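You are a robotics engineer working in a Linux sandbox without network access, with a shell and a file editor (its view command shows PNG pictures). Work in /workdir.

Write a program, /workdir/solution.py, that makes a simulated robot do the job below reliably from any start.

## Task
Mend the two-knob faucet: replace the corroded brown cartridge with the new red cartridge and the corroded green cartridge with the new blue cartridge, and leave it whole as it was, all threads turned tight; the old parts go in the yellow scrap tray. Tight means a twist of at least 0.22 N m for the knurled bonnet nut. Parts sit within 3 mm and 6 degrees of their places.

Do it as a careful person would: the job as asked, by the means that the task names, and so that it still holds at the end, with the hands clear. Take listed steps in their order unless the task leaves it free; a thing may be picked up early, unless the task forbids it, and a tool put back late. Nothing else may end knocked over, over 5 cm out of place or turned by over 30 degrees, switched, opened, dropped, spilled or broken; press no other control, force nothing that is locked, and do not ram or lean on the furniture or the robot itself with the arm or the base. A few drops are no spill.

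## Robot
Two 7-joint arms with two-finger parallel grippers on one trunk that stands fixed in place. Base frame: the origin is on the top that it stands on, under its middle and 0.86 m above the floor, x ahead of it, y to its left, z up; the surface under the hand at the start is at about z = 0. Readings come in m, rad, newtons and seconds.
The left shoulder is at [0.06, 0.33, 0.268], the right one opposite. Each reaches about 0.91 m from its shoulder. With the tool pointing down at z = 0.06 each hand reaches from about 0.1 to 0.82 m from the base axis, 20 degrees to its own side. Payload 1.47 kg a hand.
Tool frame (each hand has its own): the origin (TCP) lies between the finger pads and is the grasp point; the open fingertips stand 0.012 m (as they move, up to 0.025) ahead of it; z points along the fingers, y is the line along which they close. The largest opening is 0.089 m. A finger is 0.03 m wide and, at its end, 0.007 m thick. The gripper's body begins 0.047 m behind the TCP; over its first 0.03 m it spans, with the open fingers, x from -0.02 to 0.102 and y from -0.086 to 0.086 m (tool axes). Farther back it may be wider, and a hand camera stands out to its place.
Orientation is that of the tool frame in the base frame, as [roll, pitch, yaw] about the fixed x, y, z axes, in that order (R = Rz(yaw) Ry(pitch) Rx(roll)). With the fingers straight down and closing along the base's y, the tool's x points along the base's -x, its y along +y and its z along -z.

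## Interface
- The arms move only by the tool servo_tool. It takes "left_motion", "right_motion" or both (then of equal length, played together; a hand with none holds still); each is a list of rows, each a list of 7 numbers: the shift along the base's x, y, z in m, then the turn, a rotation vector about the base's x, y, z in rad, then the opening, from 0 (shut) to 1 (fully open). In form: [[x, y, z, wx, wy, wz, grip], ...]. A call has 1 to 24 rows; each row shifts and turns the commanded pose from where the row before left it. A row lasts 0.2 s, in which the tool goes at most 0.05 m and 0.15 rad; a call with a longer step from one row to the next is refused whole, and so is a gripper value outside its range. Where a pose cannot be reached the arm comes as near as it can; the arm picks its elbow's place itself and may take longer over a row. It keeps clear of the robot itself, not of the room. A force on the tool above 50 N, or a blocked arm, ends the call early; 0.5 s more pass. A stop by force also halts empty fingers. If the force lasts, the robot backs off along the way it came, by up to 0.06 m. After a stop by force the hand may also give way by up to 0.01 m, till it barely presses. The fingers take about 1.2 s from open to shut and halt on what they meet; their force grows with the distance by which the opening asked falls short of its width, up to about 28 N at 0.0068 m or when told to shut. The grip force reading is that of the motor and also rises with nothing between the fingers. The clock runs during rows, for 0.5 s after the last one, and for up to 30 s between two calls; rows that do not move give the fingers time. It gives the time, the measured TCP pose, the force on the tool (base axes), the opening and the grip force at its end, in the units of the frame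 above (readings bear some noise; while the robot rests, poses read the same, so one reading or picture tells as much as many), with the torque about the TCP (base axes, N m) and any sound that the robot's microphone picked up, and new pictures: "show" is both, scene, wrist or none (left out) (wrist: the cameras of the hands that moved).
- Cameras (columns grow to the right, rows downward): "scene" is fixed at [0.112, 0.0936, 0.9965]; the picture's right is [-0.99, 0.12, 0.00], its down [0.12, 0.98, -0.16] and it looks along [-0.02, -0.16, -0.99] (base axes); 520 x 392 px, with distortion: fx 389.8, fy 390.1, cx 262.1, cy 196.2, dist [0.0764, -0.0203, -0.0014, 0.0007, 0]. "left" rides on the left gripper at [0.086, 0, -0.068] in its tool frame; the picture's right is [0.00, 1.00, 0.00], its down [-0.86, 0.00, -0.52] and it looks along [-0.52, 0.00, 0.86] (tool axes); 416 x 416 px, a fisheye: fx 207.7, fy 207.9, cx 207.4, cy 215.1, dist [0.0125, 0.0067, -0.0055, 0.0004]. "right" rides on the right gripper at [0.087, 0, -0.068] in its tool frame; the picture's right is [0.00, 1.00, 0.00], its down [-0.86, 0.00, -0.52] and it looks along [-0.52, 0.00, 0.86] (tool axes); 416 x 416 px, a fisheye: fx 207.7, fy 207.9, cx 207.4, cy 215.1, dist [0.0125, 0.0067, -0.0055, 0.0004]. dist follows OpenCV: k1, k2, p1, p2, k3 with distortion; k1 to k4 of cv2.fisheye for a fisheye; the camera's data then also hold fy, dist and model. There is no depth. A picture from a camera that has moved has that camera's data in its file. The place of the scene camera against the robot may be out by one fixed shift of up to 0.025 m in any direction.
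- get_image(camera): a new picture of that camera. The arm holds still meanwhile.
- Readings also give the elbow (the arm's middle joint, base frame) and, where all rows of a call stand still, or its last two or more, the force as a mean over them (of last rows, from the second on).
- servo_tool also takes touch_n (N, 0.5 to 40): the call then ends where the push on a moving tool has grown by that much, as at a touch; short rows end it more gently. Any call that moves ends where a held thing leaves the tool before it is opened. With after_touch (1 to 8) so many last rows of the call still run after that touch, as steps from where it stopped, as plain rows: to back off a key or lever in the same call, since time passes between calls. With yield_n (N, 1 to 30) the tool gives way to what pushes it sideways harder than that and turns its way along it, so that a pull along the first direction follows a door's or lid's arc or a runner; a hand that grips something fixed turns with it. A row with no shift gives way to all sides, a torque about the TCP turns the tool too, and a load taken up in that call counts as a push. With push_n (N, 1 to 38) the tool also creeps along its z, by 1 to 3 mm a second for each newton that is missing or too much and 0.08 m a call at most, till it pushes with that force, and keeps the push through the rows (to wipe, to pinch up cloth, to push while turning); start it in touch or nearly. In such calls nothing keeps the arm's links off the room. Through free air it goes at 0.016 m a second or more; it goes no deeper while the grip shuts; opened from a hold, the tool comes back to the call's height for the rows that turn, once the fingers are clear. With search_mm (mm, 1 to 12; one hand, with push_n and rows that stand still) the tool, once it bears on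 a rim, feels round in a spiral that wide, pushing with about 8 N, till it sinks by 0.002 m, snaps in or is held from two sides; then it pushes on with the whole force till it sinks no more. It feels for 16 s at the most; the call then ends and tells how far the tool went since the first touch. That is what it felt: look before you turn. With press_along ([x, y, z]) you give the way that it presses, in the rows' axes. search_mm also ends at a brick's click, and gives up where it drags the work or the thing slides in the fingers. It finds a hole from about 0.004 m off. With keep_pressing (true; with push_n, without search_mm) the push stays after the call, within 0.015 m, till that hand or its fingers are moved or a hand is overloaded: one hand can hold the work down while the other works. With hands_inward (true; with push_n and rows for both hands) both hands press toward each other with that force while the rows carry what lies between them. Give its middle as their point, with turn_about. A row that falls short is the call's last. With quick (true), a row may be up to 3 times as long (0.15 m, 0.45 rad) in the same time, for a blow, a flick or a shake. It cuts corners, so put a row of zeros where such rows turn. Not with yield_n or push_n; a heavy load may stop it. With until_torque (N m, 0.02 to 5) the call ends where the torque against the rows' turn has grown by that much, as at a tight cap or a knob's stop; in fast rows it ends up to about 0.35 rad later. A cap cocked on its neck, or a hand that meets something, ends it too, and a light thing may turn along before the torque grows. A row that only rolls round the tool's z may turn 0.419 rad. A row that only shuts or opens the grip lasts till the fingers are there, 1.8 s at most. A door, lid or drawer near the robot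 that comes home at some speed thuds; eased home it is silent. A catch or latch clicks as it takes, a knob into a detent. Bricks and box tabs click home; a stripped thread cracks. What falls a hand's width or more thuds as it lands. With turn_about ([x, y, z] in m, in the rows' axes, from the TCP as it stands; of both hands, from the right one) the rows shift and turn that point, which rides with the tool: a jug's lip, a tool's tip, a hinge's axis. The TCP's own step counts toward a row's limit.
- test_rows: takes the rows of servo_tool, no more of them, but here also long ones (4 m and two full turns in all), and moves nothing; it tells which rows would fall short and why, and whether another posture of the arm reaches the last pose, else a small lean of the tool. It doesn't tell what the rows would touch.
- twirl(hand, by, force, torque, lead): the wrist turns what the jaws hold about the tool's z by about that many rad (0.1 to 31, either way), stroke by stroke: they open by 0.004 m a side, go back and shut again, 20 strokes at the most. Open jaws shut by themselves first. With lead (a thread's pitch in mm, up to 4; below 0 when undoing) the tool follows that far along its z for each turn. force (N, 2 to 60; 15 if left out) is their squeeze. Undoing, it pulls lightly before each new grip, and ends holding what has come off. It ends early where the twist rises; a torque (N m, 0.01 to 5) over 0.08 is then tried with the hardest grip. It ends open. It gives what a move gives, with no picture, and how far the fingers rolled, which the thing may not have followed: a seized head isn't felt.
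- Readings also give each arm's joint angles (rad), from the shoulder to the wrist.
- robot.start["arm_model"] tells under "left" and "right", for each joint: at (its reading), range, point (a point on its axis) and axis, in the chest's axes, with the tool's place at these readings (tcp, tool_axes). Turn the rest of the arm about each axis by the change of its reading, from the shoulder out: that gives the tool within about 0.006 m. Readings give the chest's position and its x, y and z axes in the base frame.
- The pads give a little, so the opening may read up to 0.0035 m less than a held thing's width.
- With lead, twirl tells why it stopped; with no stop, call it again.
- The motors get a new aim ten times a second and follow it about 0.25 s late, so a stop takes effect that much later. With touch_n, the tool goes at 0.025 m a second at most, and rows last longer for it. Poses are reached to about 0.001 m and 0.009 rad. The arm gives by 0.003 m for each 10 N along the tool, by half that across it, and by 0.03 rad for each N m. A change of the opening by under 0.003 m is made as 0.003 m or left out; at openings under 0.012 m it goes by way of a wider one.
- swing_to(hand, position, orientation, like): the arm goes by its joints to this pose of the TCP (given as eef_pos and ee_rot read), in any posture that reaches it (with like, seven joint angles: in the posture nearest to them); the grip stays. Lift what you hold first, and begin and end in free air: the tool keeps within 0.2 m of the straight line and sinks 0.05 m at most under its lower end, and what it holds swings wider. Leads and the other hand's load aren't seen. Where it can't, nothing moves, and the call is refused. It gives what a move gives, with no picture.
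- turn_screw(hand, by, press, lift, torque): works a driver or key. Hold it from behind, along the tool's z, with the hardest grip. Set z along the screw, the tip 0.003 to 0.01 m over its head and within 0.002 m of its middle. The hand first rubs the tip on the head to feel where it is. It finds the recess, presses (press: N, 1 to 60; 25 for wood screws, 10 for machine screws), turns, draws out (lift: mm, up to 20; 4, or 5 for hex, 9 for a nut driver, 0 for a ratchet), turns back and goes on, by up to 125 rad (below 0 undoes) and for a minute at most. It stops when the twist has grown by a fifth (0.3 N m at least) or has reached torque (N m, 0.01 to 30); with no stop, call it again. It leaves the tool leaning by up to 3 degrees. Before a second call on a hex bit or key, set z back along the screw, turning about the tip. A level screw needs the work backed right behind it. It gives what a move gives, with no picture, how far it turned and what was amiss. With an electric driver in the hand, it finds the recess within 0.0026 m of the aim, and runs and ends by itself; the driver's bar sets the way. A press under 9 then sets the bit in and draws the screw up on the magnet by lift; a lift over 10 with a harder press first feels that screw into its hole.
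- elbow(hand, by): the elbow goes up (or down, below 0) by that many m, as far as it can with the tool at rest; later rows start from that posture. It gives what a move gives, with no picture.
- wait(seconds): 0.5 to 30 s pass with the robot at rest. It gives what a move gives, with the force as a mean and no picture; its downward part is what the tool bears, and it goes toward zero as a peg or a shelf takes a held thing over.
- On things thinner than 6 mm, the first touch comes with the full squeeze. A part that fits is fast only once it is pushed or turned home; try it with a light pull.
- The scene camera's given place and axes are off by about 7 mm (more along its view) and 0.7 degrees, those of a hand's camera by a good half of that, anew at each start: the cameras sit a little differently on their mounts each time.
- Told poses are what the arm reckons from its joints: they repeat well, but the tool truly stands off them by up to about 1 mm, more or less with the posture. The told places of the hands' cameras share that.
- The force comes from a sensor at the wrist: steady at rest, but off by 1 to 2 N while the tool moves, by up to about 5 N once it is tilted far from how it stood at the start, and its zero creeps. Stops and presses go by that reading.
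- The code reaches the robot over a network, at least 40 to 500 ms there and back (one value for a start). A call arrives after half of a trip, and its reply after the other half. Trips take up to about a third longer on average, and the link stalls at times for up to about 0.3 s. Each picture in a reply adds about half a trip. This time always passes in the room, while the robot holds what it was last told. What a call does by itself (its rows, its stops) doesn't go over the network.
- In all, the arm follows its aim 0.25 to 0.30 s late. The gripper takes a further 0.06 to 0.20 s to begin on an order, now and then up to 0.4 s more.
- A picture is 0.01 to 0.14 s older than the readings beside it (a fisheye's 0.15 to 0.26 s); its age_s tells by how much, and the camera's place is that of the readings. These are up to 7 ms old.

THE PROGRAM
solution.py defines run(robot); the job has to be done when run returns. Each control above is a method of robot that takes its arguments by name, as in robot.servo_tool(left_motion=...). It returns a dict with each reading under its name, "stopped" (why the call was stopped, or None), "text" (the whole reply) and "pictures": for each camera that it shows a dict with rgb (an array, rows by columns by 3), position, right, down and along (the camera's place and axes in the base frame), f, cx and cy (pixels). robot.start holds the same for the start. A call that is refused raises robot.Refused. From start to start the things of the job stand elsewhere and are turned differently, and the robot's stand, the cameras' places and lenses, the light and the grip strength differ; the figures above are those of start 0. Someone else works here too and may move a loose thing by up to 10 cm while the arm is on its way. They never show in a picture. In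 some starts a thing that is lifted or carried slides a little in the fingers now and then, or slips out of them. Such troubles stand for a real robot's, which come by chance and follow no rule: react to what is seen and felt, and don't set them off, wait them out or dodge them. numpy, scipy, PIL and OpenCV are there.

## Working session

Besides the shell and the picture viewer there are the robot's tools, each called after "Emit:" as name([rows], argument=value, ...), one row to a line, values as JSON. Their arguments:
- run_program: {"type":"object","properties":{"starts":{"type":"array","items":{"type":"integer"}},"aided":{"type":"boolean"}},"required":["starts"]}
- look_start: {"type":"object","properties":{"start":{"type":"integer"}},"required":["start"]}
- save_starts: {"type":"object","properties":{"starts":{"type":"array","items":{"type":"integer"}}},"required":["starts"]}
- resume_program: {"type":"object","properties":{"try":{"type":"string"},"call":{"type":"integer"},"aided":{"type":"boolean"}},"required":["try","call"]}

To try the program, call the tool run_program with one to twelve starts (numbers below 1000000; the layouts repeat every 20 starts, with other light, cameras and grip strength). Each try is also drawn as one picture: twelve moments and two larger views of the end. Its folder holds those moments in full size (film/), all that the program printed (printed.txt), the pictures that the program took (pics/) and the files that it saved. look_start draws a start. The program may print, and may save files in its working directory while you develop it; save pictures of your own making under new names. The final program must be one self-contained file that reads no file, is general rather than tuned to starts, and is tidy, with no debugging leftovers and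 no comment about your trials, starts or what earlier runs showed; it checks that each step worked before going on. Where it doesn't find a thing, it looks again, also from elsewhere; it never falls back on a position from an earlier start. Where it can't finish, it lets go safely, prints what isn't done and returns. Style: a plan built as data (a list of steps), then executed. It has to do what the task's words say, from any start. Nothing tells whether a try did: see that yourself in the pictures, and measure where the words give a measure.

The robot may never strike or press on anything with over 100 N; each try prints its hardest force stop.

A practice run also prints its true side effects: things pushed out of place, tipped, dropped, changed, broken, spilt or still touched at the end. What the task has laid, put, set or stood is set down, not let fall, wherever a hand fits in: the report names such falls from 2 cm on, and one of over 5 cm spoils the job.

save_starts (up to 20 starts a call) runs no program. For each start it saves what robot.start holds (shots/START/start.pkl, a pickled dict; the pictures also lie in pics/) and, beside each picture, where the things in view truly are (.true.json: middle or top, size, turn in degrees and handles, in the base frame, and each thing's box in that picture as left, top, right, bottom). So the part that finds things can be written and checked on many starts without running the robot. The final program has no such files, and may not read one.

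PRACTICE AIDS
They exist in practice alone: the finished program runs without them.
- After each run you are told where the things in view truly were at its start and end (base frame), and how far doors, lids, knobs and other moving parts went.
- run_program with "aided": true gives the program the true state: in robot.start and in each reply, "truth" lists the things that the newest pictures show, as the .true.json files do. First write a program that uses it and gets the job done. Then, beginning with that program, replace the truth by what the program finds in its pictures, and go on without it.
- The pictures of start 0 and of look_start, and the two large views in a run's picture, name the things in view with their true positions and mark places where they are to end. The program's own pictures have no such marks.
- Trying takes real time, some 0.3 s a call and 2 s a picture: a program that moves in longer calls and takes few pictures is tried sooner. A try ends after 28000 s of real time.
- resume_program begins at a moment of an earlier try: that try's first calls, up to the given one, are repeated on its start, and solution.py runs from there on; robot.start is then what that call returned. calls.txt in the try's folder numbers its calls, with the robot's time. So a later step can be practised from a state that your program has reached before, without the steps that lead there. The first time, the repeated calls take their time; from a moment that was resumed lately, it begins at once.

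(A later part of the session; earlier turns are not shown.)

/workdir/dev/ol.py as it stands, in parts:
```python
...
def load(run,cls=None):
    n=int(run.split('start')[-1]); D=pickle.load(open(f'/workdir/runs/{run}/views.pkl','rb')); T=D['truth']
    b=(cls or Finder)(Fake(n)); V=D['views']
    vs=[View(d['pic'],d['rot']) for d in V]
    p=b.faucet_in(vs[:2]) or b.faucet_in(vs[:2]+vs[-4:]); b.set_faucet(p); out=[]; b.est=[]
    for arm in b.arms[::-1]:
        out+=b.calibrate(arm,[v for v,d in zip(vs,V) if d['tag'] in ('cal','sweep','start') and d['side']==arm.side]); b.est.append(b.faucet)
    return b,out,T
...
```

```bash
cd /workdir; dev/L 056_start129 "fit_cover" | sed -n 1,100p | cut -c1-220; cat dev/layer.py
```

```text
===== ('fit_cover', 'cover') calls 1015 t 1443.8 real 06:16:11
> fit_cover cover
  > take_off cover
    > park cover
  > bring cover 
    > stand_up cover
      > park cover
    > sight_faucet 
       #1017 l t1446 1 [0.3364 -0.0275 0.1629] j7 2.27 F [0.0, 0.2, -0.5] Tz 0.03 g 0.0517 
       #1018 l t1452 swing_to 1 [0.3565 0.0831 0.189] j0.7 -0.2 -0.0 2.4 -0.0 1.0 -2.4 OFF 0.01 F [0.1, 0.2, -0.6] Tz 0.03 g 0.0517 
       #1020 l t1453 1 [0.3568 0.0832 0.1903] j7 -2.45 F [-0.1, 0.2, -0.8] Tz 0.02 g 0.0517 
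       view 75 
       #1023 l t1456 swing_to 1 [0.3557 -0.0373 0.19 ] j0.8 0.0 0.1 2.1 -0.0 1.0 -2.2 OFF 0.11 F [0.1, 0.0, -0.8] Tz 0.03 g 0.0517 
       #1025 l t1458 1 [0.3567 -0.0373 0.19 ] j7 -2.24 F [0.1, 0.1, -0.7] Tz 0.02 g 0.0517 
       view 76 
    < sight_faucet [0.3358 0.0228 0. ] yaw -0.006 ERR [-0.2 0.8] ty -90.0
    > pick cover 
      > take_up cover 
         #1028 l t1461 1 [0.3567 -0.0373 0.19 ] j7 -2.24 F [0.0, 0.2, -0.8] Tz 0.03 g 0.0448 
         #1029 l t1462 swing_to 1 [0.1348 -0.08 0.1628] j1.3 -0.1 0.1 2.3 0.0 0.9 -1.7 OFF 0.07 F [-0.2, 0.2, -0.7] Tz 0.04 g 0.0448 
         #1031 l t1464 1 {'touch_n': 8} [0.1372 -0.0797 0.1361] j7 -1.75 F [0.0, 0.3, -0.7] Tz 0.04 g 0.0448 
        > confirm left cover
           view 77 
        < confirm (True, 'q 0.64', '[0.114 -0.08 0.052] tilt 0 ERR [0.6 0.9 0.] tt 0 ty -90.0')
        > lower_around left cover 
           #1034 l t1467 1 [0.1372 -0.0799 0.1364] j7 -1.75 F [-0.1, 0.2, -0.6] Tz 0.03 g 0.0448 
           #1035 l t1468 1 [0.1363 -0.0801 0.1363] j7 -1.76 F [0.1, 0.3, -0.7] Tz 0.02 g 0.0448 
           #1036 l t1469 1 [0.135 -0.0801 0.1351] j7 -1.75 F [0.1, 0.2, -0.6] Tz 0.03 g 0.0448 
           #1037 l t1472 2 {'touch_n': 5} [0.1352 -0.0799 0.0911] j7 -1.74 F [0.2, 0.1, -0.5] Tz 0.02 g 0.0448 
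           #1038 l t1473 1 [0.1351 -0.0797 0.091] j7 -1.74 F [0.1, 0.1, -0.7] Tz 0.02 g 0.0448 
           #1039 l t1474 1 [0.1361 -0.0795 0.0906] j7 -1.74 F [0.1, 0.2, -0.7] Tz 0.02 g 0.0448 
         #1040 l t1475 1 [0.1362 -0.0799 0.0904] j7 -1.74 F [0.3, -0.2, -0.7] Tz 0.04 g 0.0209 
         #1041 l t1477 3 [0.1358 -0.0799 0.1109] j7 -1.75 F [0.1, 0.1, -3.2] Tz 0.03 g 0.0209 
     #1043 l t1480 9 [0.325 0.0226 0.2157] j1.1 -0.2 -0.2 2.3 -0.1 1.1 -2.2 F [0.2, 0.2, -3.0] Tz 0.03 g 0.0209 
   view 78 HELD cover [0.302 0.023 0.178] tilt 0 ERR [1.4 0.3 -0.3] tt 0 ty -90.0
   FAUCET [0.3358 0.0228 0. ] yaw -0.006 ERR [-0.2 0.8] ty -90.0
  > feel_in left 
     #1046 l t1482 1 [0.3243 0.0226 0.216] j7 -2.24 F [0.1, 0.2, -3.1] Tz 0.03 g 0.0209 
     #1047 l t1487 2 {'touch_n': 2.5} [0.3244 0.0222 0.1343] j7 -2.25 F [0.3, -0.1, -3.0] Tz 0.01 g 0.0209 TOUCH 
   #1048 l t1488 1 {'touch_n': 4} [0.3246 0.0221 0.1349] j7 -2.27 F [0.6, -0.2, -3.0] Tz 0.01 g 0.0209 
   #1049 l t1489 1 [0.3246 0.0221 0.135] j7 -2.27 F [0.2, 0.1, -0.6] Tz 0.03 g 0.0455 
   #1050 l t1490 3 [0.3242 0.0227 0.1803] j7 -2.25 F [-0.1, 0.0, -0.4] Tz 0.03 g 0.0455 
===== ('fit_knob', 'red knob') calls 1050 t 1490.5 real 06:17:14
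> fit_knob red knob
  > bring red knob 
    > stand_up red knob
      > park red knob
    > sight_faucet 
       #1051 l t1492 swing_to 1 [0.3566 0.0829 0.1898] j0.7 -0.2 0.0 2.4 0.0 1.0 -2.5 OFF 0.01 F [0.2, 0.3, -0.2] Tz 0.03 g 0.0455 
       #1053 l t1493 1 [0.3563 0.0827 0.1896] j7 -2.44 F [0.0, 0.4, -0.5] Tz 0.03 g 0.0455 
       view 79 
       #1056 l t1497 swing_to 1 [0.3559 -0.037 0.1903] j0.8 0.0 0.1 2.1 -0.0 1.0 -2.2 OFF 0.12 F [0.1, 0.3, -0.7] Tz 0.03 g 0.0455 
       #1058 l t1499 1 [0.3549 -0.0373 0.1893] j7 -2.23 F [0.1, 0.2, -0.7] Tz 0.03 g 0.0455 
       view 80 
    < sight_faucet [0.3349 0.023 0. ] yaw 0.002 ERR [-1.1 1.] ty -90.0
    > pick red knob 
      > take_up red knob 
         #1061 l t1508 swing_to 1 [0.2323 0.1394 0.1618] j0.8 -0.7 0.0 2.8 0.0 1.0 2.4 OFF 0.05 F [0.1, 0.1, -0.6] Tz 0.02 g 0.0455 
         #1063 l t1512 2 {'touch_n': 8} [0.2317 0.1398 0.0847] j7 2.37 F [0.0, 0.1, -0.6] Tz 0.02 g 0.0563 
        > confirm left red knob
           view 81 
        < confirm (False, 'q -0.60', '[0.232 0.139 0.028] tilt 0 ERR [-22.1 78.4 0.] tt 0 ty -92.0')
        > locate red knob
           #1067 l t1515 2 [0.2316 0.1396 0.1615] j7 2.38 F [0.3, 0.0, -0.6] Tz 0.03 g 0.0563 
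           #1068 l t1516 swing_to 1 [0.2318 0.1395 0.1701] j0.8 -0.7 0.0 2.8 0.0 1.0 2.3 OFF 0.05 F [0.1, 0.1, -0.7] Tz 0.01 g 0.0563 
           #1070 l t1517 1 [0.2318 0.1396 0.1698] j7 2.35 F [0.1, 0.2, -0.8] Tz 0.02 g 0.0563 
           view 82 
           #1073 l t1525 swing_to 1 [0.2318 0.1395 0.1698] j0.9 -0.7 -0.0 2.8 -0.0 1.0 -2.3 OFF 0.03 F [0.2, 0.2, -0.5] Tz 0.03 g 0.0563 
           #1075 l t1527 1 [0.2318 0.1395 0.1698] j7 -2.29 F [0.0, 0.1, -0.5] Tz 0.03 g 0.0563 
           view 83 
           #1078 l t1531 swing_to 1 [0.2317 0.1395 0.1697] j0.8 -0.7 0.0 2.8 0.0 1.0 -0.7 OFF 0.01 F [0.0, 0.1, -0.5] Tz 0.03 g 0.0563 
           #1080 l t1532 1 [0.2318 0.1395 0.1698] j7 -0.71 F [0.0, 0.2, -0.5] Tz 0.03 g 0.0563 
           view 84 
          > ranked red knob 
          < ranked [('0.60', '[0.254 0.062 0.028] tilt 0 ERR [-0.1 1.3 -0.] tt 0 ty -92.0')]
           #1083 l t1537 swing_to 1 [0.3482 0.3362 0.2353] j0.0 -0.6 -0.0 2.6 -0.0 1.2 -1.6 OFF 0.03 F [0.0, 0.2, -0.6] Tz 0.02 g 0.0563 
           #1084 l t1540 swing_to 1 [0.2592 0.5701 0.3003] j-0.8 -0.6 -0.0 2.4 -0.0 1.4 -2.6 OFF 0.06 F [0.2, 0.2, -0.6] Tz 0.03 g 0.0563 
           #1086 l t1541 1 [0.2607 0.5697 0.2989] j7 -2.59 F [0.0, 0.1, -0.5] Tz 0.02 g 0.0563 
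           #1087 r t1542 swing_to 1 [0.3204 -0.4013 0.2694] j-0.2 -0.7 -0.1 2.5 -0.0 1.3 -2.0 OFF 0.04 F [0.6, -0.2, -0.5] Tz 0.02 g 0.0216 
           #1088 r t1544 swing_to 1 [0.2799 -0.2537 0.2343] j0.3 -0.9 -0.0 2.7 -0.0 1.3 -1.5 OFF 0.02 F [0.9, -0.2, -0.3] Tz 0.02 g 0.0216 
           #1089 r t1546 swing_to 1 [0.2532 0.0623 0.17 ] j1.0 -0.0 0.1 2.3 0.0 0.9 -0.4 OFF 0.07 F [0.7, -0.3, -0.4] Tz 0.02 g 0.0216 
           #1091 r t1548 1 [0.2548 0.0621 0.17 ] j7 -0.43 F [0.6, -0.3, -0.5] Tz 0.02 g 0.0216 
           view 85 
           #1094 r t1552 swing_to 1 [0.2541 0.0622 0.2293] j1.1 -0.1 0.1 2.2 0.0 1.1 -2.0 OFF 0.06 F [0.8, -0.5, -0.5] Tz 0.01 g 0.0216 
           #1096 r t1554 1 [0.2539 0.062 0.2303] j7 -2.04 F [0.7, -0.5, -0.3] Tz 0.02 g 0.0216 
           view 86 
           #1099 r t1558 swing_to 1 [0.4344 -0.2853 0.2726] j0.1 -0.3 0.0 2.3 0.0 1.2 -2.3 OFF 0.02 F [0.7, -0.3, -0.3] Tz 0.02 g 0.0216 
           #1100 r t1561 swing_to 1 [0.261 -0.5697 0.2996] j-0.8 -0.6 -0.0 2.4 -0.0 1.4 -2.6 OFF 0.06 F [0.6, -0.3, -0.3] Tz 0.02 g 0.0216 
           #1102 r t1563 1 [0.2586 -0.5699 0.3006] j7 -2.59 F [0.8, -0.3, -0.3] Tz 0.01 g 0.0216 
           #1103 l t1565 swing_to 1 [0.3887 0.3173 0.2342] j0.1 -0.5 -0.0 2.5 -0.0 1.1 -1.6 OFF 0.01 F [0.3, 0.0, -0.5] Tz 0.03 g 0.0563 
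           #1104 l t1567 swing_to 1 [0.2532 0.0623 0.1697] j0.9 -0.4 0.0 2.6 0.0 0.9 -0.6 OFF 0.01 F [0.2, 0.2, -0.2] Tz 0.03 g 0.0563 
           #1106 l t1569 1 [0.2549 0.0627 0.17 ] j7 -0.61 F [0.0, 0.1, -0.6] Tz 0.03 g 0.0563 
           view 87 
          > ranked red knob 
          < ranked [('0.44', '[0.254 0.061 0.028] tilt 0 ERR [0.2 -0.4 -0.] tt 0 ty -92.0'), ('0.44', '[0.254 0.061 0.028] tilt 0 ERR [0.1 -0.4 -0.] ttilt 0 tyaw -92.0')]
        < locate [0.254 0.061 0.028] tilt 0 ERR [0.2 -0.4 -0.] tt 0 ty -92.0
         TROUBLE no hand gets at the red knob
       TROUBLE no hand gets at the red knob
     TROUBLE no hand gets at the red knob
   TROUBLE no hand gets at the red knob


# ================================================================ practice layer
import pickle, time, traceback, functools, os, sys
np.set_printoptions(precision=4, suppress=True, linewidth=250, legacy='1.25')
LOG = open('log.txt', 'a', buffering=1)
def log(*a): print(*a, file=LOG)
DEPTH = [0]; NCALL = [0]; NVIEW = [0]; TRUTH = {}; B = [None]
TN = {'cover': 'chrome spout cover', 'tray': 'yellow scrap tray', 'red knob': 'red faucet knob', 'blue knob': 'blue faucet knob',
      'red nut': 'knurled bonnet nut', 'blue nut': 'knurled bonnet nut', 'red cartridge': 'new red cartridge', 'blue cartridge': 'new blue cartridge',
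      'brown cartridge': 'corroded brown cartridge', 'green cartridge': 'corroded green cartridge'}
MID = {'cover': (-0.034, 0, 0.052), 'tray': (0, 0, 0.011), 'knob': (0, 0, 0.016), 'nut': (0, 0, 0.0085), 'cartridge': (0, 0, 0.03)}
def ind(): return '  ' * DEPTH[0]
def true_of(part, near):
    c = [t for t in B[0].readings.get('truth') or [] if t['name'] == TN[part.name]]
    return min(c, key=lambda t: np.linalg.norm(vec(*t['centre']) - near)) if c else None
def err(part, pose):
    if pose is None: return 'no pose'
    m = pose(MID[part.kind.name]); t = true_of(part, m)
    s = '%s tilt %.0f' % (np.round(m, 3), math.degrees(pose.tilt))
    return s + (' ERR %s ttilt %s tyaw %s' % (np.round((m - t['centre']) * 1000, 1), t.get('tilt'), t.get('yaw')) if t else '')
class Spy:
    def __init__(self, robot): self.r = robot; self.start = robot.start; self.Refused = robot.Refused
    def __getattr__(self, name):
        def f(**k):
            try: reply = getattr(self.r, name)(**k)
            except self.r.Refused as e:
                log(ind(), 'REFUSED', name, e); raise
            NCALL[0] += 1
            if name == 'test_rows':
                if 'fall short' in reply['text']: log(ind(), '  test:', reply['text'][:200].replace('\n', ' '))
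            elif name not in ('wait', 'get_image'):
                h = 'left' if 'left_motion' in k or k.get('hand') == 'left' else 'right'
                rows = np.array(k.get(h + '_motion', [[0] * 7]))
                extra = [x for x in reply['text'].split('\n') if not x.startswith(('left_', 'right_', 'chest', 'time', 'stopped', 'taken', 'stops so', 'hardest press', 'left joints', 'right joints'))]
                st = (reply['stopped'] or '').replace('the force on the tool changed by as much as was asked', 'TOUCH').split('; the commanded')[0]
                if QUIET[0] is not None:
                    F = reply[h + '_wrist_force']; o = 'left' if h == 'right' else 'right'; G = reply[o + '_wrist_force']
                    QUIET[0].append('%.0f:%.0f/%.0f%s%s' % (reply[h + '_eef_pos'][2] * 1000, F[2], math.hypot(*F[:2]), '(%.0f)' % G[2] if reply[o + '_eef_pos'][2] < 0.16 else '', '!' + st[17:110] + str(extra)[:60] if st or extra else ''))
                else: log(ind(), '#%d' % NCALL[0], h[0], 't%.0f' % reply['time'], name if name != 'servo_tool' else '', len(rows), {a: b for a, b in k.items() if 'motion' not in a and a not in ('like', 'position', 'orientation', 'hand')} or '',
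                    np.array(reply[h + '_eef_pos']), 'j' + ' '.join('%.1f' % j for j in reply[h + '_joint angles']) if name == 'swing_to' or len(rows) > 4 else 'j7 %.2f' % reply[h + '_joint angles'][6], 'OFF %.2f' % np.abs(np.array(k['like']) - reply[h + '_joint angles']).max() if name == 'swing_to' else '', 'F', reply[h + '_wrist_force'], 'Tz', reply[h + '_ft_torque'][2], 'g', reply[h + '_finger_gap'], st[:150], str(extra)[:200] if extra else '')
            return reply
        return f
def trace(cls, name, after=None):
    inner = getattr(cls, name)
    @functools.wraps(inner)
    def outer(self, *a, **k):
        desc = ' '.join(x.name if isinstance(x, Part) else x.side if isinstance(x, Arm) else x if isinstance(x, str) else '' for x in a)
        log(ind() + '>', name, desc, 'cpu%.0f' % time.process_time()); DEPTH[0] += 1
        try: out = inner(self, *a, **k)
        except Trouble as e:
            log(ind(), 'TROUBLE', e); raise
        finally: DEPTH[0] -= 1
        if after: log(ind() + '<', name, after(self, out, *a))
        return out
    setattr(cls, name, outer)
def ferr(b, *_):
    t = [t for t in b.readings.get('truth') or [] if t['name'] == 'faucet body']
    return '%s yaw %.3f' % (b.faucet.pos, rotvec(b.faucet.rot)[2]) + (' ERR %s tyaw %s' % (np.round((b.faucet.pos - t[0]['centre'])[:2] * 1000, 1), t[0]['yaw']) if t else '')
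LAST = [None]
_view = Arm.view
def view(self):
    v = _view(self); NVIEW[0] += 1; LAST[0] = v
    pickle.dump({'pic': v.picture, 'rot': v.tool, 'pos': self.pos, 'side': self.side, 'err': self.camera_error, 'gains': self.camera_gains, 'gap': self.gap,
                 'truth': self.readings.get('truth'), 'faucet': B[0].faucet and tuple(B[0].faucet),
                 'parts': {n: (p.place, p.pose and tuple(p.pose)) for n, p in B[0].parts.items()}}, open('v%03d.pkl' % NVIEW[0], 'wb'))
    log(ind(), 'view', NVIEW[0], ('HELD ' + self.load.name + ' ' + err(self.load, self.pose @ self.load_pose)) if self.load else '')
    return v
Arm.view = view
for n in ('survey', 'stand_up', 'take_off', 'scrap', 'insert', 'screw_on', 'fit_cover', 'fit_knob', 'withdraw', 'draw', 'pull_off', 'take_up', 'pick', 'park', 'set_down', 'take_hold', 'hold_board',
          'lower_around', 'bring', 'feel_in', 'regrip', 'back_off', 'rest'):
    if n != 'rest': trace(Plumber, n)
for n in ('tighten', 'is_fast'): trace(Plumber, n, lambda b, out, *a: out)
trace(Plumber, 'press', lambda b, out, *a: (round(out[0], 4), 'snap' in out[1]))
trace(Plumber, 'sight_faucet', ferr)
trace(Plumber, 'gauge', lambda b, out, *a: [round(x.sag, 4) for x in b.arms])
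trace(Plumber, 'calibrate', lambda b, out, arm, views: '%s cam %s gains %s' % (ferr(b), np.round(arm.camera_error * 1000, 1), np.round(arm.camera_gains, 2)))
trace(Plumber, 'locate', lambda b, out, part: err(part, part.pose))
trace(Plumber, 'ranked', lambda b, out, part, views: [('%.2f' % b.rating(part, views, p), err(part, p)) for p in out])
trace(Plumber, 'confirm', lambda b, out, arm, part: (out, 'q %.2f' % LAST[0].quality(part.kind.marks, part.pose), err(part, part.pose)))
_travel = Bench.travel
def travel(self, arm, goal, then=()):
    n = NCALL[0]; ok = _travel(self, arm, goal, then)
    if not ok and NCALL[0] > n: log(ind(), 'noway', arm.side, goal.pos, 'wrist', goal((0, 0, -0.25)), 'x', np.round(goal.rot[:, 0], 1))
    return ok
Bench.travel = travel
_glide = Bench.glide
def glide(self, arm, *a):
    if not arm.load: log(ind(), 'GLIDE', arm.side, arm.pos, '->', a[0].pos)
    return _glide(self, arm, *a)
Bench.glide = glide
_feel = Plumber.feel_in
def feel_in(self, arm, pose, within, **k):
    arm.view(); t = [t for t in self.readings.get('truth') or [] if t['name'] == 'faucet body']
    log(ind(), 'FAUCET', ferr(self)); return _feel(self, arm, pose, within, **k)
Plumber.feel_in = feel_in
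_slide = Arm.slide
QUIET = [None]
def slide(self, by, most, axis=None):
    QUIET[0] = []; z = self.pos
    try: return _slide(self, by, most, axis)
    finally:
        q, QUIET[0] = QUIET[0], None
        log(ind(), '#%d' % NCALL[0], self.side[0], 'SLIDE', round(by, 4), most, z, '->', self.pos, 'g', self.gap, ' '.join(q))
Arm.slide = slide
def save_state(b, index):
    pickle.dump({'index': index, 'calls': NCALL[0], 'faucet': b.faucet and tuple(b.faucet), 'keep_out': b.keep_out, 'model': b.readings['arm_model'],
                 'parts': {n: (p.place, p.pose and tuple(p.pose)) for n, p in b.parts.items()},
                 'without': [(v.picture, v.tool, v.gains, v.origin, v.axes) for v in b.parts['cover'].views_without] if index == 1 else None,
                 'arms': [dict(aim=tuple(a.aim), asked_gap=a.asked_gap, camera_error=a.camera_error, camera_gains=a.camera_gains, resting=a.resting, sag=a.sag) for a in b.arms]},
                open('state%02d.pkl' % index, 'wb'))
_attempt = attempt
def attempt(plumber, *step):
    B[0] = plumber
    if step in FULL_PLAN: save_state(plumber, FULL_PLAN.index(step))
    log('=====', step, 'calls', NCALL[0], 't', plumber.readings['time'], 'real', time.strftime('%H:%M:%S'))
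    return _attempt(plumber, *step)
FULL_PLAN = list(PLAN)
_run = run
def run(robot):
    global PLAN
    spy = Spy(robot)
    if globals().get('RESUME'):
        st = pickle.load(open(RESUME, 'rb')); spy.start = dict(robot.start, arm_model=st['model']); NCALL[0] = st['calls']
        PLAN = PLAN[st['index'] + globals().get('SHIFT', 0):]; init = Plumber.__init__
        def again(b, r):
            init(b, r); b.faucet, b.keep_out = Pose(*st['faucet']), st['keep_out']
            s1 = pickle.load(open(RESUME[:-6] + '01.pkl', 'rb')); W = []
            for pic, tool, g, o, ax in s1.get('without') or []:
                W.append(View(pic, tool, gains=g)); W[-1].origin, W[-1].axes = o, ax; b.unlabelled(W[-1])
            for p in b.parts.values():
                if p.place == 'seat': p.views_without = W
            for n, (place, pose) in st['parts'].items(): b.parts[n].place, b.parts[n].pose = place.replace('tray', 'bench') if place else None, pose and Pose(*pose)
            for a, d in zip(b.arms, st['arms']): a.__dict__.update(d); a.aim = Pose(*a.aim)
        Plumber.__init__ = again
    if globals().get('STEPS'): PLAN = STEPS
    if globals().get('UNTIL'): PLAN = [s for s in PLAN if FULL_PLAN.index(s) < UNTIL]
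    try: _run(spy)
    except Exception:
        traceback.print_exc(); traceback.print_exc(file=LOG)
    log('END', time.strftime('%H:%M:%S'))
```

```bash
cd /workdir; grep -n "blue knob" runs/056_start102/log.txt | cut -c1-220; dev/L 056_start102 "fit_knob', 'blue knob" | sed -n 1,110p | cut -c1-180
```

```text
138:===== ('gauge', 'blue knob') calls 179 t 233.0 real 05:40:18
139:> gauge blue knob cpu17
222:===== ('take_off', 'blue knob') calls 244 t 329.2 real 05:42:26
223:> take_off blue knob cpu19
224:  > pull_off blue knob cpu19
248:    > lower_around right blue knob  cpu20
262:  > park blue knob cpu20
272:    > confirm right blue knob cpu20
993:===== ('fit_knob', 'blue knob') calls 1111 t 1532.5 real 06:17:19
994:> fit_knob blue knob cpu34
995:  > bring blue knob   cpu34
996:    > stand_up blue knob cpu34
997:      > park blue knob cpu34
1006:    > pick blue knob  cpu35
1007:      > take_up blue knob  cpu35
1010:        > confirm left blue knob cpu35
1013:        > locate blue knob cpu35
1029:          > ranked blue knob  cpu35
1040:          > ranked blue knob  cpu37
1045:        > confirm right blue knob cpu41
1048:        > lower_around right blue knob  cpu41
1058:   view 93 HELD blue knob [0.289 0.018 0.142] tilt 1 ERR [-0.3 -0.2  0.2] ttilt 1 tyaw -162.0
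1067:  > press blue knob cpu41
===== ('fit_knob', 'blue knob') calls 1111 t 1532.5 real 06:17:19
> fit_knob blue knob
  > bring blue knob 
    > stand_up blue knob
      > park blue knob
    > sight_faucet 
       #1112 l t1539 swing_to 1 [0.3076 0.1277 0.1905] j0.7 -0.5 -0.0 2.6 -0.0 1.0 -2.5 OFF 0.02 F [-0.5, 0.4, 0.4] Tz 0.0 g 0.0 
       #1114 l t1540 1 [0.3091 0.1265 0.1892] j7 -2.44 F [-0.3, 0.2, 0.1] Tz -0.01 g 0.0 
       view 83 
       #1117 l t1544 swing_to 1 [0.3078 0.0086 0.1895] j0.9 -0.2 0.0 2.3 0.0 1.0 -2.2 OFF 0.03 F [0.1, 0.4, 0.2] Tz -0.01 g 0.0 
       #1119 l t1546 1 [0.3072 0.0067 0.1893] j7 -2.23 F [-0.1, 0.6, 0.5] Tz -0.03 g 0.0 
       view 84 
    < sight_faucet [0.2879 0.0688 0. ] yaw 0.010 ERR [-0.1 -1.2] ty -89.0
    > pick blue knob 
      > take_up blue knob 
         #1122 l t1550 swing_to 1 [0.3071 -0.0692 0.1615] j0.9 0.1 0.1 2.1 -0.0 0.9 -0.5 OFF 0.14 F [-0.3, 0.8, 0.5] Tz -0.02 g 0.0 
         #1124 l t1554 2 {'touch_n': 8} [0.307 -0.0686 0.0852] j7 -0.54 F [-0.4, 0.3, 0.4] Tz -0.01 g 0.056 
        > confirm left blue knob
           view 85 
        < confirm (False, 'q -0.72', '[0.307 -0.069 0.028] tilt 0 ERR [81. -28.8 0.] tt 0 ty -163.0')
        > locate blue knob
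           #1128 l t1558 2 [0.3069 -0.0681 0.1622] j7 -0.55 F [-0.1, 0.4, 0.0] Tz -0.02 g 0.056 
           #1129 l t1560 swing_to 1 [0.2798 0.2515 0.231] j0.4 -0.9 -0.0 2.7 -0.0 1.3 -1.6 OFF 0.02 F [0.0, 0.6, 0.4] Tz -0.02 g 0.056 
           #1130 l t1561 swing_to 1 [0.3213 0.4024 0.2691] j-0.3 -0.7 0.0 2.5 0.0 1.3 -2.1 OFF 0.01 F [-0.1, 0.3, 0.2] Tz -0.02 g 0.056 
           #1131 l t1564 swing_to 1 [0.26 0.5695 0.3002] j-0.8 -0.6 -0.0 2.4 -0.0 1.4 -2.6 OFF 0.06 F [-0.3, 0.7, 0.3] Tz 0.0 g 0.056 
           #1133 l t1565 1 [0.2603 0.57 0.2996] j7 -2.59 F [-0.3, 0.8, 0.3] Tz -0.01 g 0.056 
           #1134 r t1567 swing_to 1 [0.2797 -0.3194 0.2349] j0.2 -1.0 -0.1 2.7 -0.1 1.4 -1.6 OFF 0.02 F [-0.1, -1.0, 0.1] Tz 0.02 g 0.0455 
           #1135 r t1569 swing_to 1 [0.3069 -0.0687 0.1704] j0.8 -0.3 0.0 2.5 0.0 0.9 -0.7 OFF 0.02 F [-0.2, -1.2, -0.2] Tz 0.02 g 0.0455 
           #1137 r t1570 1 [0.3068 -0.0688 0.169] j7 -0.73 F [-0.2, -1.0, -0.2] Tz 0.02 g 0.0455 
           view 86 
           #1140 r t1575 swing_to 1 [0.3071 -0.0686 0.1697] j0.8 -0.3 -0.0 2.5 -0.0 0.9 -2.3 OFF 0.04 F [-0.1, -0.9, 0.2] Tz 0.01 g 0.0455 
           #1142 r t1576 1 [0.3072 -0.0686 0.1697] j7 -2.32 F [-0.2, -0.7, 0.0] Tz 0.01 g 0.0455 
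           view 87 
           #1145 r t1584 swing_to 1 [0.307 -0.0691 0.1695] j0.8 -0.3 0.1 2.5 0.0 0.9 2.3 OFF 0.06 F [-0.7, -0.8, 0.1] Tz 0.02 g 0.0455 
           #1147 r t1585 1 [0.3068 -0.0689 0.1706] j7 2.33 F [-0.6, -0.6, -0.2] Tz 0.02 g 0.0455 
           view 88 
          > ranked blue knob 
          < ranked [('0.62', '[0.226 -0.04 0.028] tilt 0 ERR [-0. 0.4 -0.] tt 0 ty -163.0'), ('0.62', '[0.226 -0.04 0.028] tilt 0 ERR [-0.1 0.4 0.] ttilt 0 tyaw -163.0')]
           #1150 r t1592 swing_to 1 [0.2259 -0.0395 0.1698] j1.1 -0.4 0.0 2.6 -0.0 0.9 -0.5 OFF 0.01 F [-0.5, -0.8, 0.0] Tz 0.02 g 0.0455 
           #1152 r t1593 1 [0.2257 -0.0394 0.1697] j7 -0.49 F [-0.3, -0.8, 0.6] Tz 0.02 g 0.0455 
           view 89 
           #1155 r t1598 swing_to 1 [0.2258 -0.0396 0.1706] j1.0 -0.4 0.0 2.6 0.0 0.9 -2.1 OFF 0.01 F [-0.8, -0.6, -0.1] Tz 0.03 g 0.0455 
           #1157 r t1599 1 [0.2256 -0.0397 0.1693] j7 -2.09 F [-0.5, -0.9, 0.2] Tz 0.03 g 0.0455 
           view 90 
           #1160 r t1607 swing_to 1 [0.226 -0.0396 0.1707] j1.0 -0.4 0.1 2.6 0.0 0.9 2.6 OFF 0.07 F [-0.2, -1.0, -0.1] Tz 0.02 g 0.0455 
           #1162 r t1608 1 [0.2256 -0.0396 0.1693] j7 2.57 F [-0.6, -0.6, 0.0] Tz 0.02 g 0.0455 
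           view 91 
          > ranked blue knob 
          < ranked [('0.75', '[0.226 -0.04 0.028] tilt 0 ERR [-0. 0.1 -0.] tt 0 ty -163.0'), ('0.25', '[0.299 0.044 0.032] tilt 90 ERR [72.9 83.8 4.5] ttilt 0 tyaw -163.0'), ('0.24
        < locate [0.226 -0.04 0.028] tilt 0 ERR [-0. 0.1 -0.] tt 0 ty -163.0
         #1165 r t1614 swing_to 1 [0.2254 -0.0398 0.1616] j1.0 -0.4 0.1 2.6 0.0 0.9 2.6 OFF 0.08 F [-0.4, -1.0, 0.6] Tz 0.03 g 0.0455 
         #1167 r t1618 2 {'touch_n': 8} [0.2265 -0.0396 0.0851] j7 2.60 F [-0.1, -0.8, 0.4] Tz 0.03 g 0.0565 
        > confirm right blue knob
           view 92 
        < confirm (True, 'q 0.67', '[0.226 -0.039 0.028] tilt 0 ERR [-0.1 0.8 -0.] tt 0 ty -163.0')
        > lower_around right blue knob 
           #1170 r t1621 1 [0.2264 -0.0398 0.0847] j7 2.60 F [-0.2, -0.8, 0.2] Tz 0.02 g 0.0565 
           #1171 r t1622 1 [0.2262 -0.0385 0.0849] j7 2.60 F [-0.2, -0.5, 0.2] Tz 0.02 g 0.0565 
           #1172 r t1623 1 [0.2258 -0.0392 0.0845] j7 2.60 F [-0.1, -0.4, 0.3] Tz 0.02 g 0.0565 
           #1173 r t1625 1 {'touch_n': 5} [0.2258 -0.0396 0.0406] j7 2.62 F [0.0, -0.8, -0.1] Tz 0.03 g 0.0565 
           #1174 r t1626 1 [0.2255 -0.0392 0.0396] j7 2.62 F [-0.2, -1.0, 0.3] Tz 0.02 g 0.0565 
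           #1175 r t1627 1 [0.2262 -0.0388 0.0395] j7 2.64 F [-0.4, -0.7, -0.1] Tz 0.02 g 0.0565 
         #1176 r t1629 1 [0.2262 -0.0385 0.0403] j7 2.63 F [-0.3, -0.9, 0.1] Tz 0.02 g 0.0405 
         #1177 r t1630 3 [0.2258 -0.0391 0.06 ] j7 2.62 F [-0.3, -0.6, -0.5] Tz 0.02 g 0.0405 
     #1179 r t1632 6 [0.289 0.0189 0.1546] j1.0 -0.1 0.0 2.3 -0.0 0.9 2.6 F [-0.6, -0.6, -0.7] Tz 0.03 g 0.0405 
   view 93 HELD blue knob [0.289 0.018 0.142] tilt 1 ERR [-0.3 -0.2 0.2] tt 1 ty -162.0
   FAUCET [0.2879 0.0688 0. ] yaw 0.010 ERR [-0.1 -1.2] ty -89.0
  > feel_in right 
     #1182 r t1635 1 [0.2887 0.0184 0.1545] j7 2.54 F [-0.5, -1.3, -0.4] Tz 0.02 g 0.0405 
     #1183 r t1636 1 [0.2886 0.0184 0.1542] j7 2.55 F [-0.4, -1.1, -0.6] Tz 0.02 g 0.0405 
     #1184 r t1638 1 {'touch_n': 2.5} [0.2883 0.0191 0.1331] j7 2.55 F [-0.2, -0.7, -0.4] Tz 0.02 g 0.0405 TOUCH 
     #1185 r t1645 3 {'push_n': 8, 'search_mm': 3} [0.288 0.0211 0.1192] j7 2.58 F [-0.4, -1.7, 1.7] Tz 0.03 g 0.0405 it sank and bears again, or is held from two sides ['the right
   #1186 r t1646 1 [0.288 0.0211 0.1191] j7 2.58 F [-0.3, -0.9, -0.1] Tz 0.03 g 0.056 
   #1187 r t1648 3 [0.2882 0.0206 0.1646] j7 2.57 F [-0.3, -0.9, 0.1] Tz 0.02 g 0.056 
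  > press blue knob
     #1188 r t1650 1 [0.2881 0.0207 0.1642] j7 2.57 F [-0.2, -0.9, -0.1] Tz 0.01 g 0.0 
     #1189 r t1650 swing_to 1 [0.2881 0.0174 0.1768] j0.9 -0.1 0.1 2.3 0.0 0.9 2.6 OFF 0.06 F [-0.2, -0.7, 0.0] Tz 0.02 g 0.0 
     #1191 r t1652 1 [0.289 0.0182 0.175] j7 2.55 F [-0.4, -1.0, -0.3] Tz 0.01 g 0.0 
     #1192 r t1653 1 [0.2886 0.0181 0.1768] j7 2.55 F [-0.3, -0.8, -0.1] Tz 0.02 g 0.0 
     #1193 r t1654 1 [0.2883 0.0179 0.1765] j7 2.56 F [-0.1, -0.5, 0.0] Tz 0.03 g 0.0 
     #1194 r t1656 1 {'touch_n': 3} [0.2884 0.0178 0.1473] j7 2.56 F [-0.1, -1.4, 1.3] Tz 0.02 g 0.0 TOUCH 
     #1207 r SLIDE -0.02 35 [0.2884 0.0178 0.1474] -> [0.2876 0.0168 0.1464] g 0.0 147:6/3 147:8/1 147:12/3 146:16/4!['heard: snap'] 146:19/3 146:25/5 146:25/2 146:31/6 146:30/2 14
     #1208 r t1670 1 [0.2873 0.0168 0.1854] j7 2.55 F [-0.5, -1.1, -0.2] Tz 0.02 g 0.0 
  < press (0.0001, True)
===== ('sight_faucet',) calls 1208 t 1670.3 real 06:20:57
> sight_faucet 
   #1209 r t1674 swing_to 1 [0.2798 -0.2768 0.2424] j0.2 -0.9 0.0 2.7 0.0 1.4 -0.0 OFF 0.01 F [-0.3, -1.1, 0.3] Tz 0.03 g 0.0 
   #1210 r t1677 swing_to 1 [0.3132 -0.4135 0.275] j-0.3 -0.7 0.0 2.5 0.0 1.4 -1.3 OFF 0.01 F [-0.3, -1.1, -0.1] Tz 0.02 g 0.0 
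   #1211 r t1679 swing_to 1 [0.2591 -0.57 0.2999] j-0.8 -0.6 -0.1 2.4 -0.0 1.4 -2.6 OFF 0.06 F [-0.3, -0.7, -0.3] Tz 0.02 g 0.0 
   #1213 r t1680 1 [0.2614 -0.5699 0.3 ] j7 -2.59 F [-0.4, -0.7, 0.2] Tz 0.02 g 0.0 
   #1214 l t1683 swing_to 1 [0.3782 0.3607 0.2447] j-0.1 -0.5 -0.0 2.5 -0.0 1.2 -2.5 OFF 0.01 F [-0.4, 0.5, 0.2] Tz -0.02 g 0.056 
   #1215 l t1684 swing_to 1 [0.3062 0.1299 0.1909] j0.7 -0.5 -0.0 2.6 -0.0 1.0 -2.5 OFF 0.01 F [-0.2, 0.4, -0.1] Tz -0.02 g 0.056 
   #1217 l t1686 1 [0.3078 0.1293 0.1897] j7 -2.45 F [-0.7, 0.4, 0.3] Tz -0.01 g 0.056 
   view 94 
   #1220 l t1689 swing_to 1 [0.3076 0.0094 0.1886] j0.9 -0.2 0.0 2.3 0.0 1.0 -2.2 OFF 0.02 F [-0.3, 0.5, 0.2] Tz -0.02 g 0.056 
   #1222 l t1691 1 [0.3091 0.0082 0.1899] j7 -2.23 F [-0.3, 0.3, 0.5] Tz -0.03 g 0.056 
   view 95 
< sight_faucet [0.288 0.0689 0. ] yaw 0.011 ERR [-0. -1.1] ty -89.0
===== ('check_scrap', 'brown cartridge') calls 1224 t 1691.9 real 06:21:23
 #1225 l t1694 swing_to 1 [0.2826 0.192 0.1998] j0.6 -0.7 -0.0 2.7 -0.0 1.1 -2.6 OFF 0.02 F [-0.2, 0.4, 0.3] Tz -0.02 g 0.056 
 #1227 l t1695 1 [0.282 0.191 0.1999] j7 -2.57 F [-0.1, 0.4, 0.2] Tz -0.01 g 0.056 
> confirm left tray
   view 96 
< confirm (True, 'q 0.69', '[0.262 0.214 0.023] tilt 0 ERR [0.5 -1.6 0.] tt 0 ty -7.0')
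> confirm left brown cartridge
   view 97 
< confirm (True, 'q 0.55', '[0.285 0.19 0.046] tilt 0 ERR [0.2 -2.1 0.] tt 0 ty -91.0')
> scrap brown cartridge
  > park tray
  > park brown cartridge
```

```bash
cd /workdir; for r in 056_start125 056_start114; do dev/L $r "===== ('sight_faucet" | grep -v "^ *#" | cut -c1-160; done
```

```text
===== ('sight_faucet',) calls 1135 t 1410.1 real 06:16:27
> sight_faucet 
   view 87 
   view 88 
< sight_faucet [0.2879 0.0208 -0. ] yaw 0.001 ERR [1.9 0.8] ty -90.0
===== ('check_scrap', 'brown cartridge') calls 1145 t 1420.0 real 06:16:40
> confirm left tray
   view 89 
< confirm (True, 'q 0.74', '[0.165 0.01 0.023] tilt 0 ERR [1.8 -0.3 0.] tt 0 ty 5.0')
> confirm left brown cartridge
   view 90 
< confirm (True, 'q 0.44', '[0.195 -0.008 0.046] tilt 0 ERR [2.6 -0.3 0.] tt 0 ty -90.0')
> scrap brown cartridge
  > park tray
  > park brown cartridge
===== ('check_scrap', 'green cartridge') calls 1152 t 1425.1 real 06:16:46
> confirm left tray
   view 91 
< confirm (True, 'q 0.77', '[0.164 0.01 0.023] tilt 0 ERR [1.3 0.2 0.] tt 0 ty 5.0')
> confirm left green cartridge
   view 92 
< confirm (True, 'q 0.63', '[0.188 0.029 0.046] tilt 0 ERR [-0. 0.4 0.] tt 0 ty 91.0')
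> scrap green cartridge
  > park tray
  > park green cartridge
===== ('withdraw',) calls 1159 t 1429.8 real 06:16:52
> withdraw 
END 06:17:00
===== ('sight_faucet',) calls 1060 t 1360.2 real 06:13:32
> sight_faucet 
   view 83 
   view 84 
< sight_faucet [0.2858 -0.0292 0. ] yaw -0.009 ERR [-0.2 0.8] ty -90.0
===== ('check_scrap', 'brown cartridge') calls 1070 t 1372.1 real 06:13:47
> confirm left tray
   view 85 
< confirm (True, 'q 0.71', '[0.172 -0.018 0.023] tilt 0 ERR [-1. -0.1 -0.] tt 0 ty 9.0')
> confirm left brown cartridge
   view 86 
< confirm (True, 'q 0.63', '[0.193 0.005 0.046] tilt 0 ERR [-1.7 -0.6 -0.] tt 0 ty -119.0')
> scrap brown cartridge
  > park tray
  > park brown cartridge
===== ('check_scrap', 'green cartridge') calls 1077 t 1377.6 real 06:13:55
> confirm left tray
   view 87 
< confirm (True, 'q 0.68', '[0.172 -0.018 0.023] tilt 0 ERR [-1.2 -0. -0.] tt 0 ty 9.0')
> confirm left green cartridge
   view 88 
< confirm (True, 'q 0.73', '[0.2 -0.032 0.046] tilt 0 ERR [-1.5 -0.5 -0.] tt 0 ty 0.0')
> scrap green cartridge
  > park tray
  > park green cartridge
===== ('withdraw',) calls 1084 t 1382.5 real 06:14:02
> withdraw 
END 06:14:10
```

```bash
cd /workdir; cat dev/ol.py; cat dev/ed.py; cat /tmp/a.py
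```

```text
import pickle,time,json,glob,os,sys
for f in sorted(glob.glob('/workdir/src/[1-7]_*.py')): exec(compile(open(f).read(),f,'exec'))
np.set_printoptions(precision=4,suppress=True,linewidth=200,legacy='1.25')
class Fake:
    Refused=RuntimeError
    def __init__(s,n): s.start=pickle.load(open(f'/workdir/shots/{n%20}/start.pkl','rb'))
def load(run,cls=None):
    n=int(run.split('start')[-1]); D=pickle.load(open(f'/workdir/runs/{run}/views.pkl','rb')); T=D['truth']
    b=(cls or Finder)(Fake(n)); V=D['views']
    vs=[View(d['pic'],d['rot']) for d in V]
    p=b.faucet_in(vs[:2]) or b.faucet_in(vs[:2]+vs[-4:]); b.set_faucet(p); out=[]; b.est=[]
    for arm in b.arms[::-1]:
        out+=b.calibrate(arm,[v for v,d in zip(vs,V) if d['tag'] in ('cal','sweep','start') and d['side']==arm.side]); b.est.append(b.faucet)
    return b,out,T
RUNS=['015_start0','015_start4']+[os.path.basename(r) for r in sorted(glob.glob('/workdir/runs/016_*'))]

def overlay(view,marks,pose,half=30,z=5,line=True):
    c=np.round(view.project(pose(marks[0].points.mean(0)))).astype(int); M=np.array([[z,0,-(c[0]-half)*z+0.],[0,z,-(c[1]-half)*z]])
    im=cv2.warpAffine(np.clip(view.picture['rgb']*view.gains,0,255).astype(np.uint8),M,(2*half*z,)*2,flags=cv2.INTER_CUBIC)[:,:,::-1].copy()
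    for m in marks:
        if m.weight>=0 and line: cv2.polylines(im,[cv2.convexHull(np.round(view.project(pose(m.points))*z+M[:,2]).astype(np.int32))],True,(0,255,0),1)
    cv2.putText(im,'%.2f'%view.quality(marks,pose),(2,12),0,0.45,(255,255,0),1)
    return im
def sheet(ims,cols):
    while len(ims)%cols: ims.append(np.zeros_like(ims[0]))
    cv2.imwrite('/workdir/dev/m.png',np.vstack([np.hstack(ims[i:i+cols]) for i in range(0,len(ims),cols)]))
_ALL=None
def quick(run,cls=None):
    global _ALL
    if _ALL is None: _ALL=pickle.load(open('/workdir/dev/all.pkl','rb'))
    D=_ALL[run]; b=(cls or Finder)(Fake(int(run.split('start')[-1]))); b.set_faucet(Pose(*D['faucet']))
    for a,(e,g) in zip(b.arms,D['err']): a.camera_error,a.camera_gains=e,g
    return b,[View(p,t,*D['err'][s]) for (p,t),s in zip(D['views'],D['sides'])],D['T']
def state(run,index,joints=None):
    st=pickle.load(open(f'/workdir/runs/{run}/state{index:02d}.pkl','rb')); f=Fake(int(run.split('start')[-1])); f.start['arm_model']=st['model']
    b=Plumber(f); b.faucet,b.keep_out=Pose(*st['faucet']),st['keep_out']
    for n,(place,pose) in st['parts'].items(): b.parts[n].place,b.parts[n].pose=place,pose and Pose(*pose)
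    for a,d in zip(b.arms,st['arms']):
        a.__dict__.update(d); a.aim=Pose(*a.aim); q=a.chain.posture(a.aim)
        if q is not None: b.readings[a.side+'_joint angles']=q
    return b
def vload(run,i):
    d=pickle.load(open(f'/workdir/runs/{run}/v{i:03d}.pkl','rb')); v=View(d['pic'],d['rot'],d['err'],d['gains']); v.d=d
    if d['faucet']: v.blank('chrome',Pose(*d['faucet'])(LABEL))
    return v
def without(b,run):
    W=[]
    for pic,tool,g,o,ax in pickle.load(open(f'/workdir/runs/{run}/state01.pkl','rb'))['without']:
        W.append(View(pic,tool,gains=g)); W[-1].origin,W[-1].axes=o,ax; W[-1].blank('chrome',Pose(*pickle.load(open(f'/workdir/runs/{run}/state01.pkl','rb'))['faucet'])(LABEL))
    for p in b.parts.values():
        if 'red c' not in p.name and 'blue c' not in p.name and p.name!='tray': p.views_without=W
TN = {'cover': 'chrome spout cover', 'tray': 'yellow scrap tray', 'red knob': 'red faucet knob', 'blue knob': 'blue faucet knob',
      'red nut': 'knurled bonnet nut', 'blue nut': 'knurled bonnet nut', 'red cartridge': 'new red cartridge', 'blue cartridge': 'new blue cartridge',
      'brown cartridge': 'corroded brown cartridge', 'green cartridge': 'corroded green cartridge'}
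import re
def steps(run):
    out=[]
    for l in open(f'/workdir/runs/{run}/log.txt'):
        if l.startswith('====='): out.append((eval(l[6:l.index(' calls')]),[]))
        m=re.match(r'\s*view (\d+)',l)
        if m: out[-1][1].append(int(m.group(1)))
    return out
def crop(view,point,half=30,z=4,text=''):
    c=view.project(np.array(point,float)); M=np.array([[z,0,-(c[0]-half)*z],[0,z,-(c[1]-half)*z]])
    im=cv2.warpAffine(np.clip(view.picture['rgb']*view.gains,0,255).astype(np.uint8),M,(2*half*z,)*2,flags=cv2.INTER_CUBIC)[:,:,::-1].copy()
    cv2.putText(im,text,(2,12),0,0.45,(255,255,0),1); return im
def truths(v,name): return [t for t in v.d['truth'] or [] if t['name']==TN[name]]
def sub(f,a,b):
    f='/workdir/src/'+f; s=open(f).read(); assert s.count(a)==1,(f,s.count(a),a); open(f,'w').write(s.replace(a,b))
def between(f,a,b,new):
    f='/workdir/src/'+f; s=open(f).read(); assert s.count(a)==1,(f,s.count(a),a); i=s.index(a); j=s.index(b,i+1) if b else len(s); open(f,'w').write(s[:i]+new+s[j:])
exec(open('/workdir/dev/ol.py').read())
b=Plumber(Fake(114)); b.set_room(upright((0.285,-0.03,0)))
P=b.parts
P['tray'].pose,P['tray'].place=upright((0.172,-0.018,0.012),math.radians(99)),'bench'
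P['blue cartridge'].pose,P['blue cartridge'].place=upright((0.288,0.131,0.012)),'bench'
r=P['red cartridge']; r.place='bench'
for stage in ('all','noknobs','nocover'):
    if stage=='noknobs': P['red knob'].place=P['blue knob'].place=None
    if stage=='nocover': P['cover'].place=None
    for dx in (-0.003,-0.0015,0,0.0015,0.003):
        r.pose=upright((0.341+dx,-0.051,0.012)); relief=b.relief([r]); out=[]
        for opts,gap in ((b.grips(r),0.031),(b.grips(r),0.023),(b.edge_grips(r),0.0268)):
            hand=hand_points(gap)
            c=[(o.cost+b.strain(o.arm,o.pose,hand,relief),o) for o in opts]
            ok=sorted([x for x in c if x[0]<math.inf],key=lambda x:x[0])
            out.append((len(ok),ok and (round(ok[0][0],1),ok[0][1].arm.side,np.round(ok[0][1].pose.rot[:,0],1).tolist())))
        print(stage,dx,out)
```

```bash
cd /workdir; python3 - <<'E'
import pickle, numpy as np, cv2
ims=[]
for n in (89,90,92,93,94,95):
    d=pickle.load(open('runs/056_start102/v%03d.pkl'%n,'rb'))
    im=d['pic']['rgb'][90:330,90:330]
    ims.append(cv2.resize(im,None,fx=2,fy=2,interpolation=cv2.INTER_CUBIC))
cv2.imwrite('dev/m.png',np.vstack([np.hstack(ims[:3]),np.hstack(ims[3:])])[:,:,::-1])
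print([t for t in d['truth'] if 'knob' in t['name']])
E
```

```text
[{'name': 'red faucet knob', 'centre': [0.287, 0.121, 0.106], 'size': [0.041, 0.041, 0.032], 'yaw': -91.0, 'tilt': 0, 'foot_top_z': [0.09, 0.122]}, {'name': 'blue faucet knob', 'centre': [0.288, 0.019, 0.106], 'size': [0.041, 0.041, 0.032], 'yaw': -163.0, 'tilt': 0, 'foot_top_z': [0.09, 0.122]}]
```

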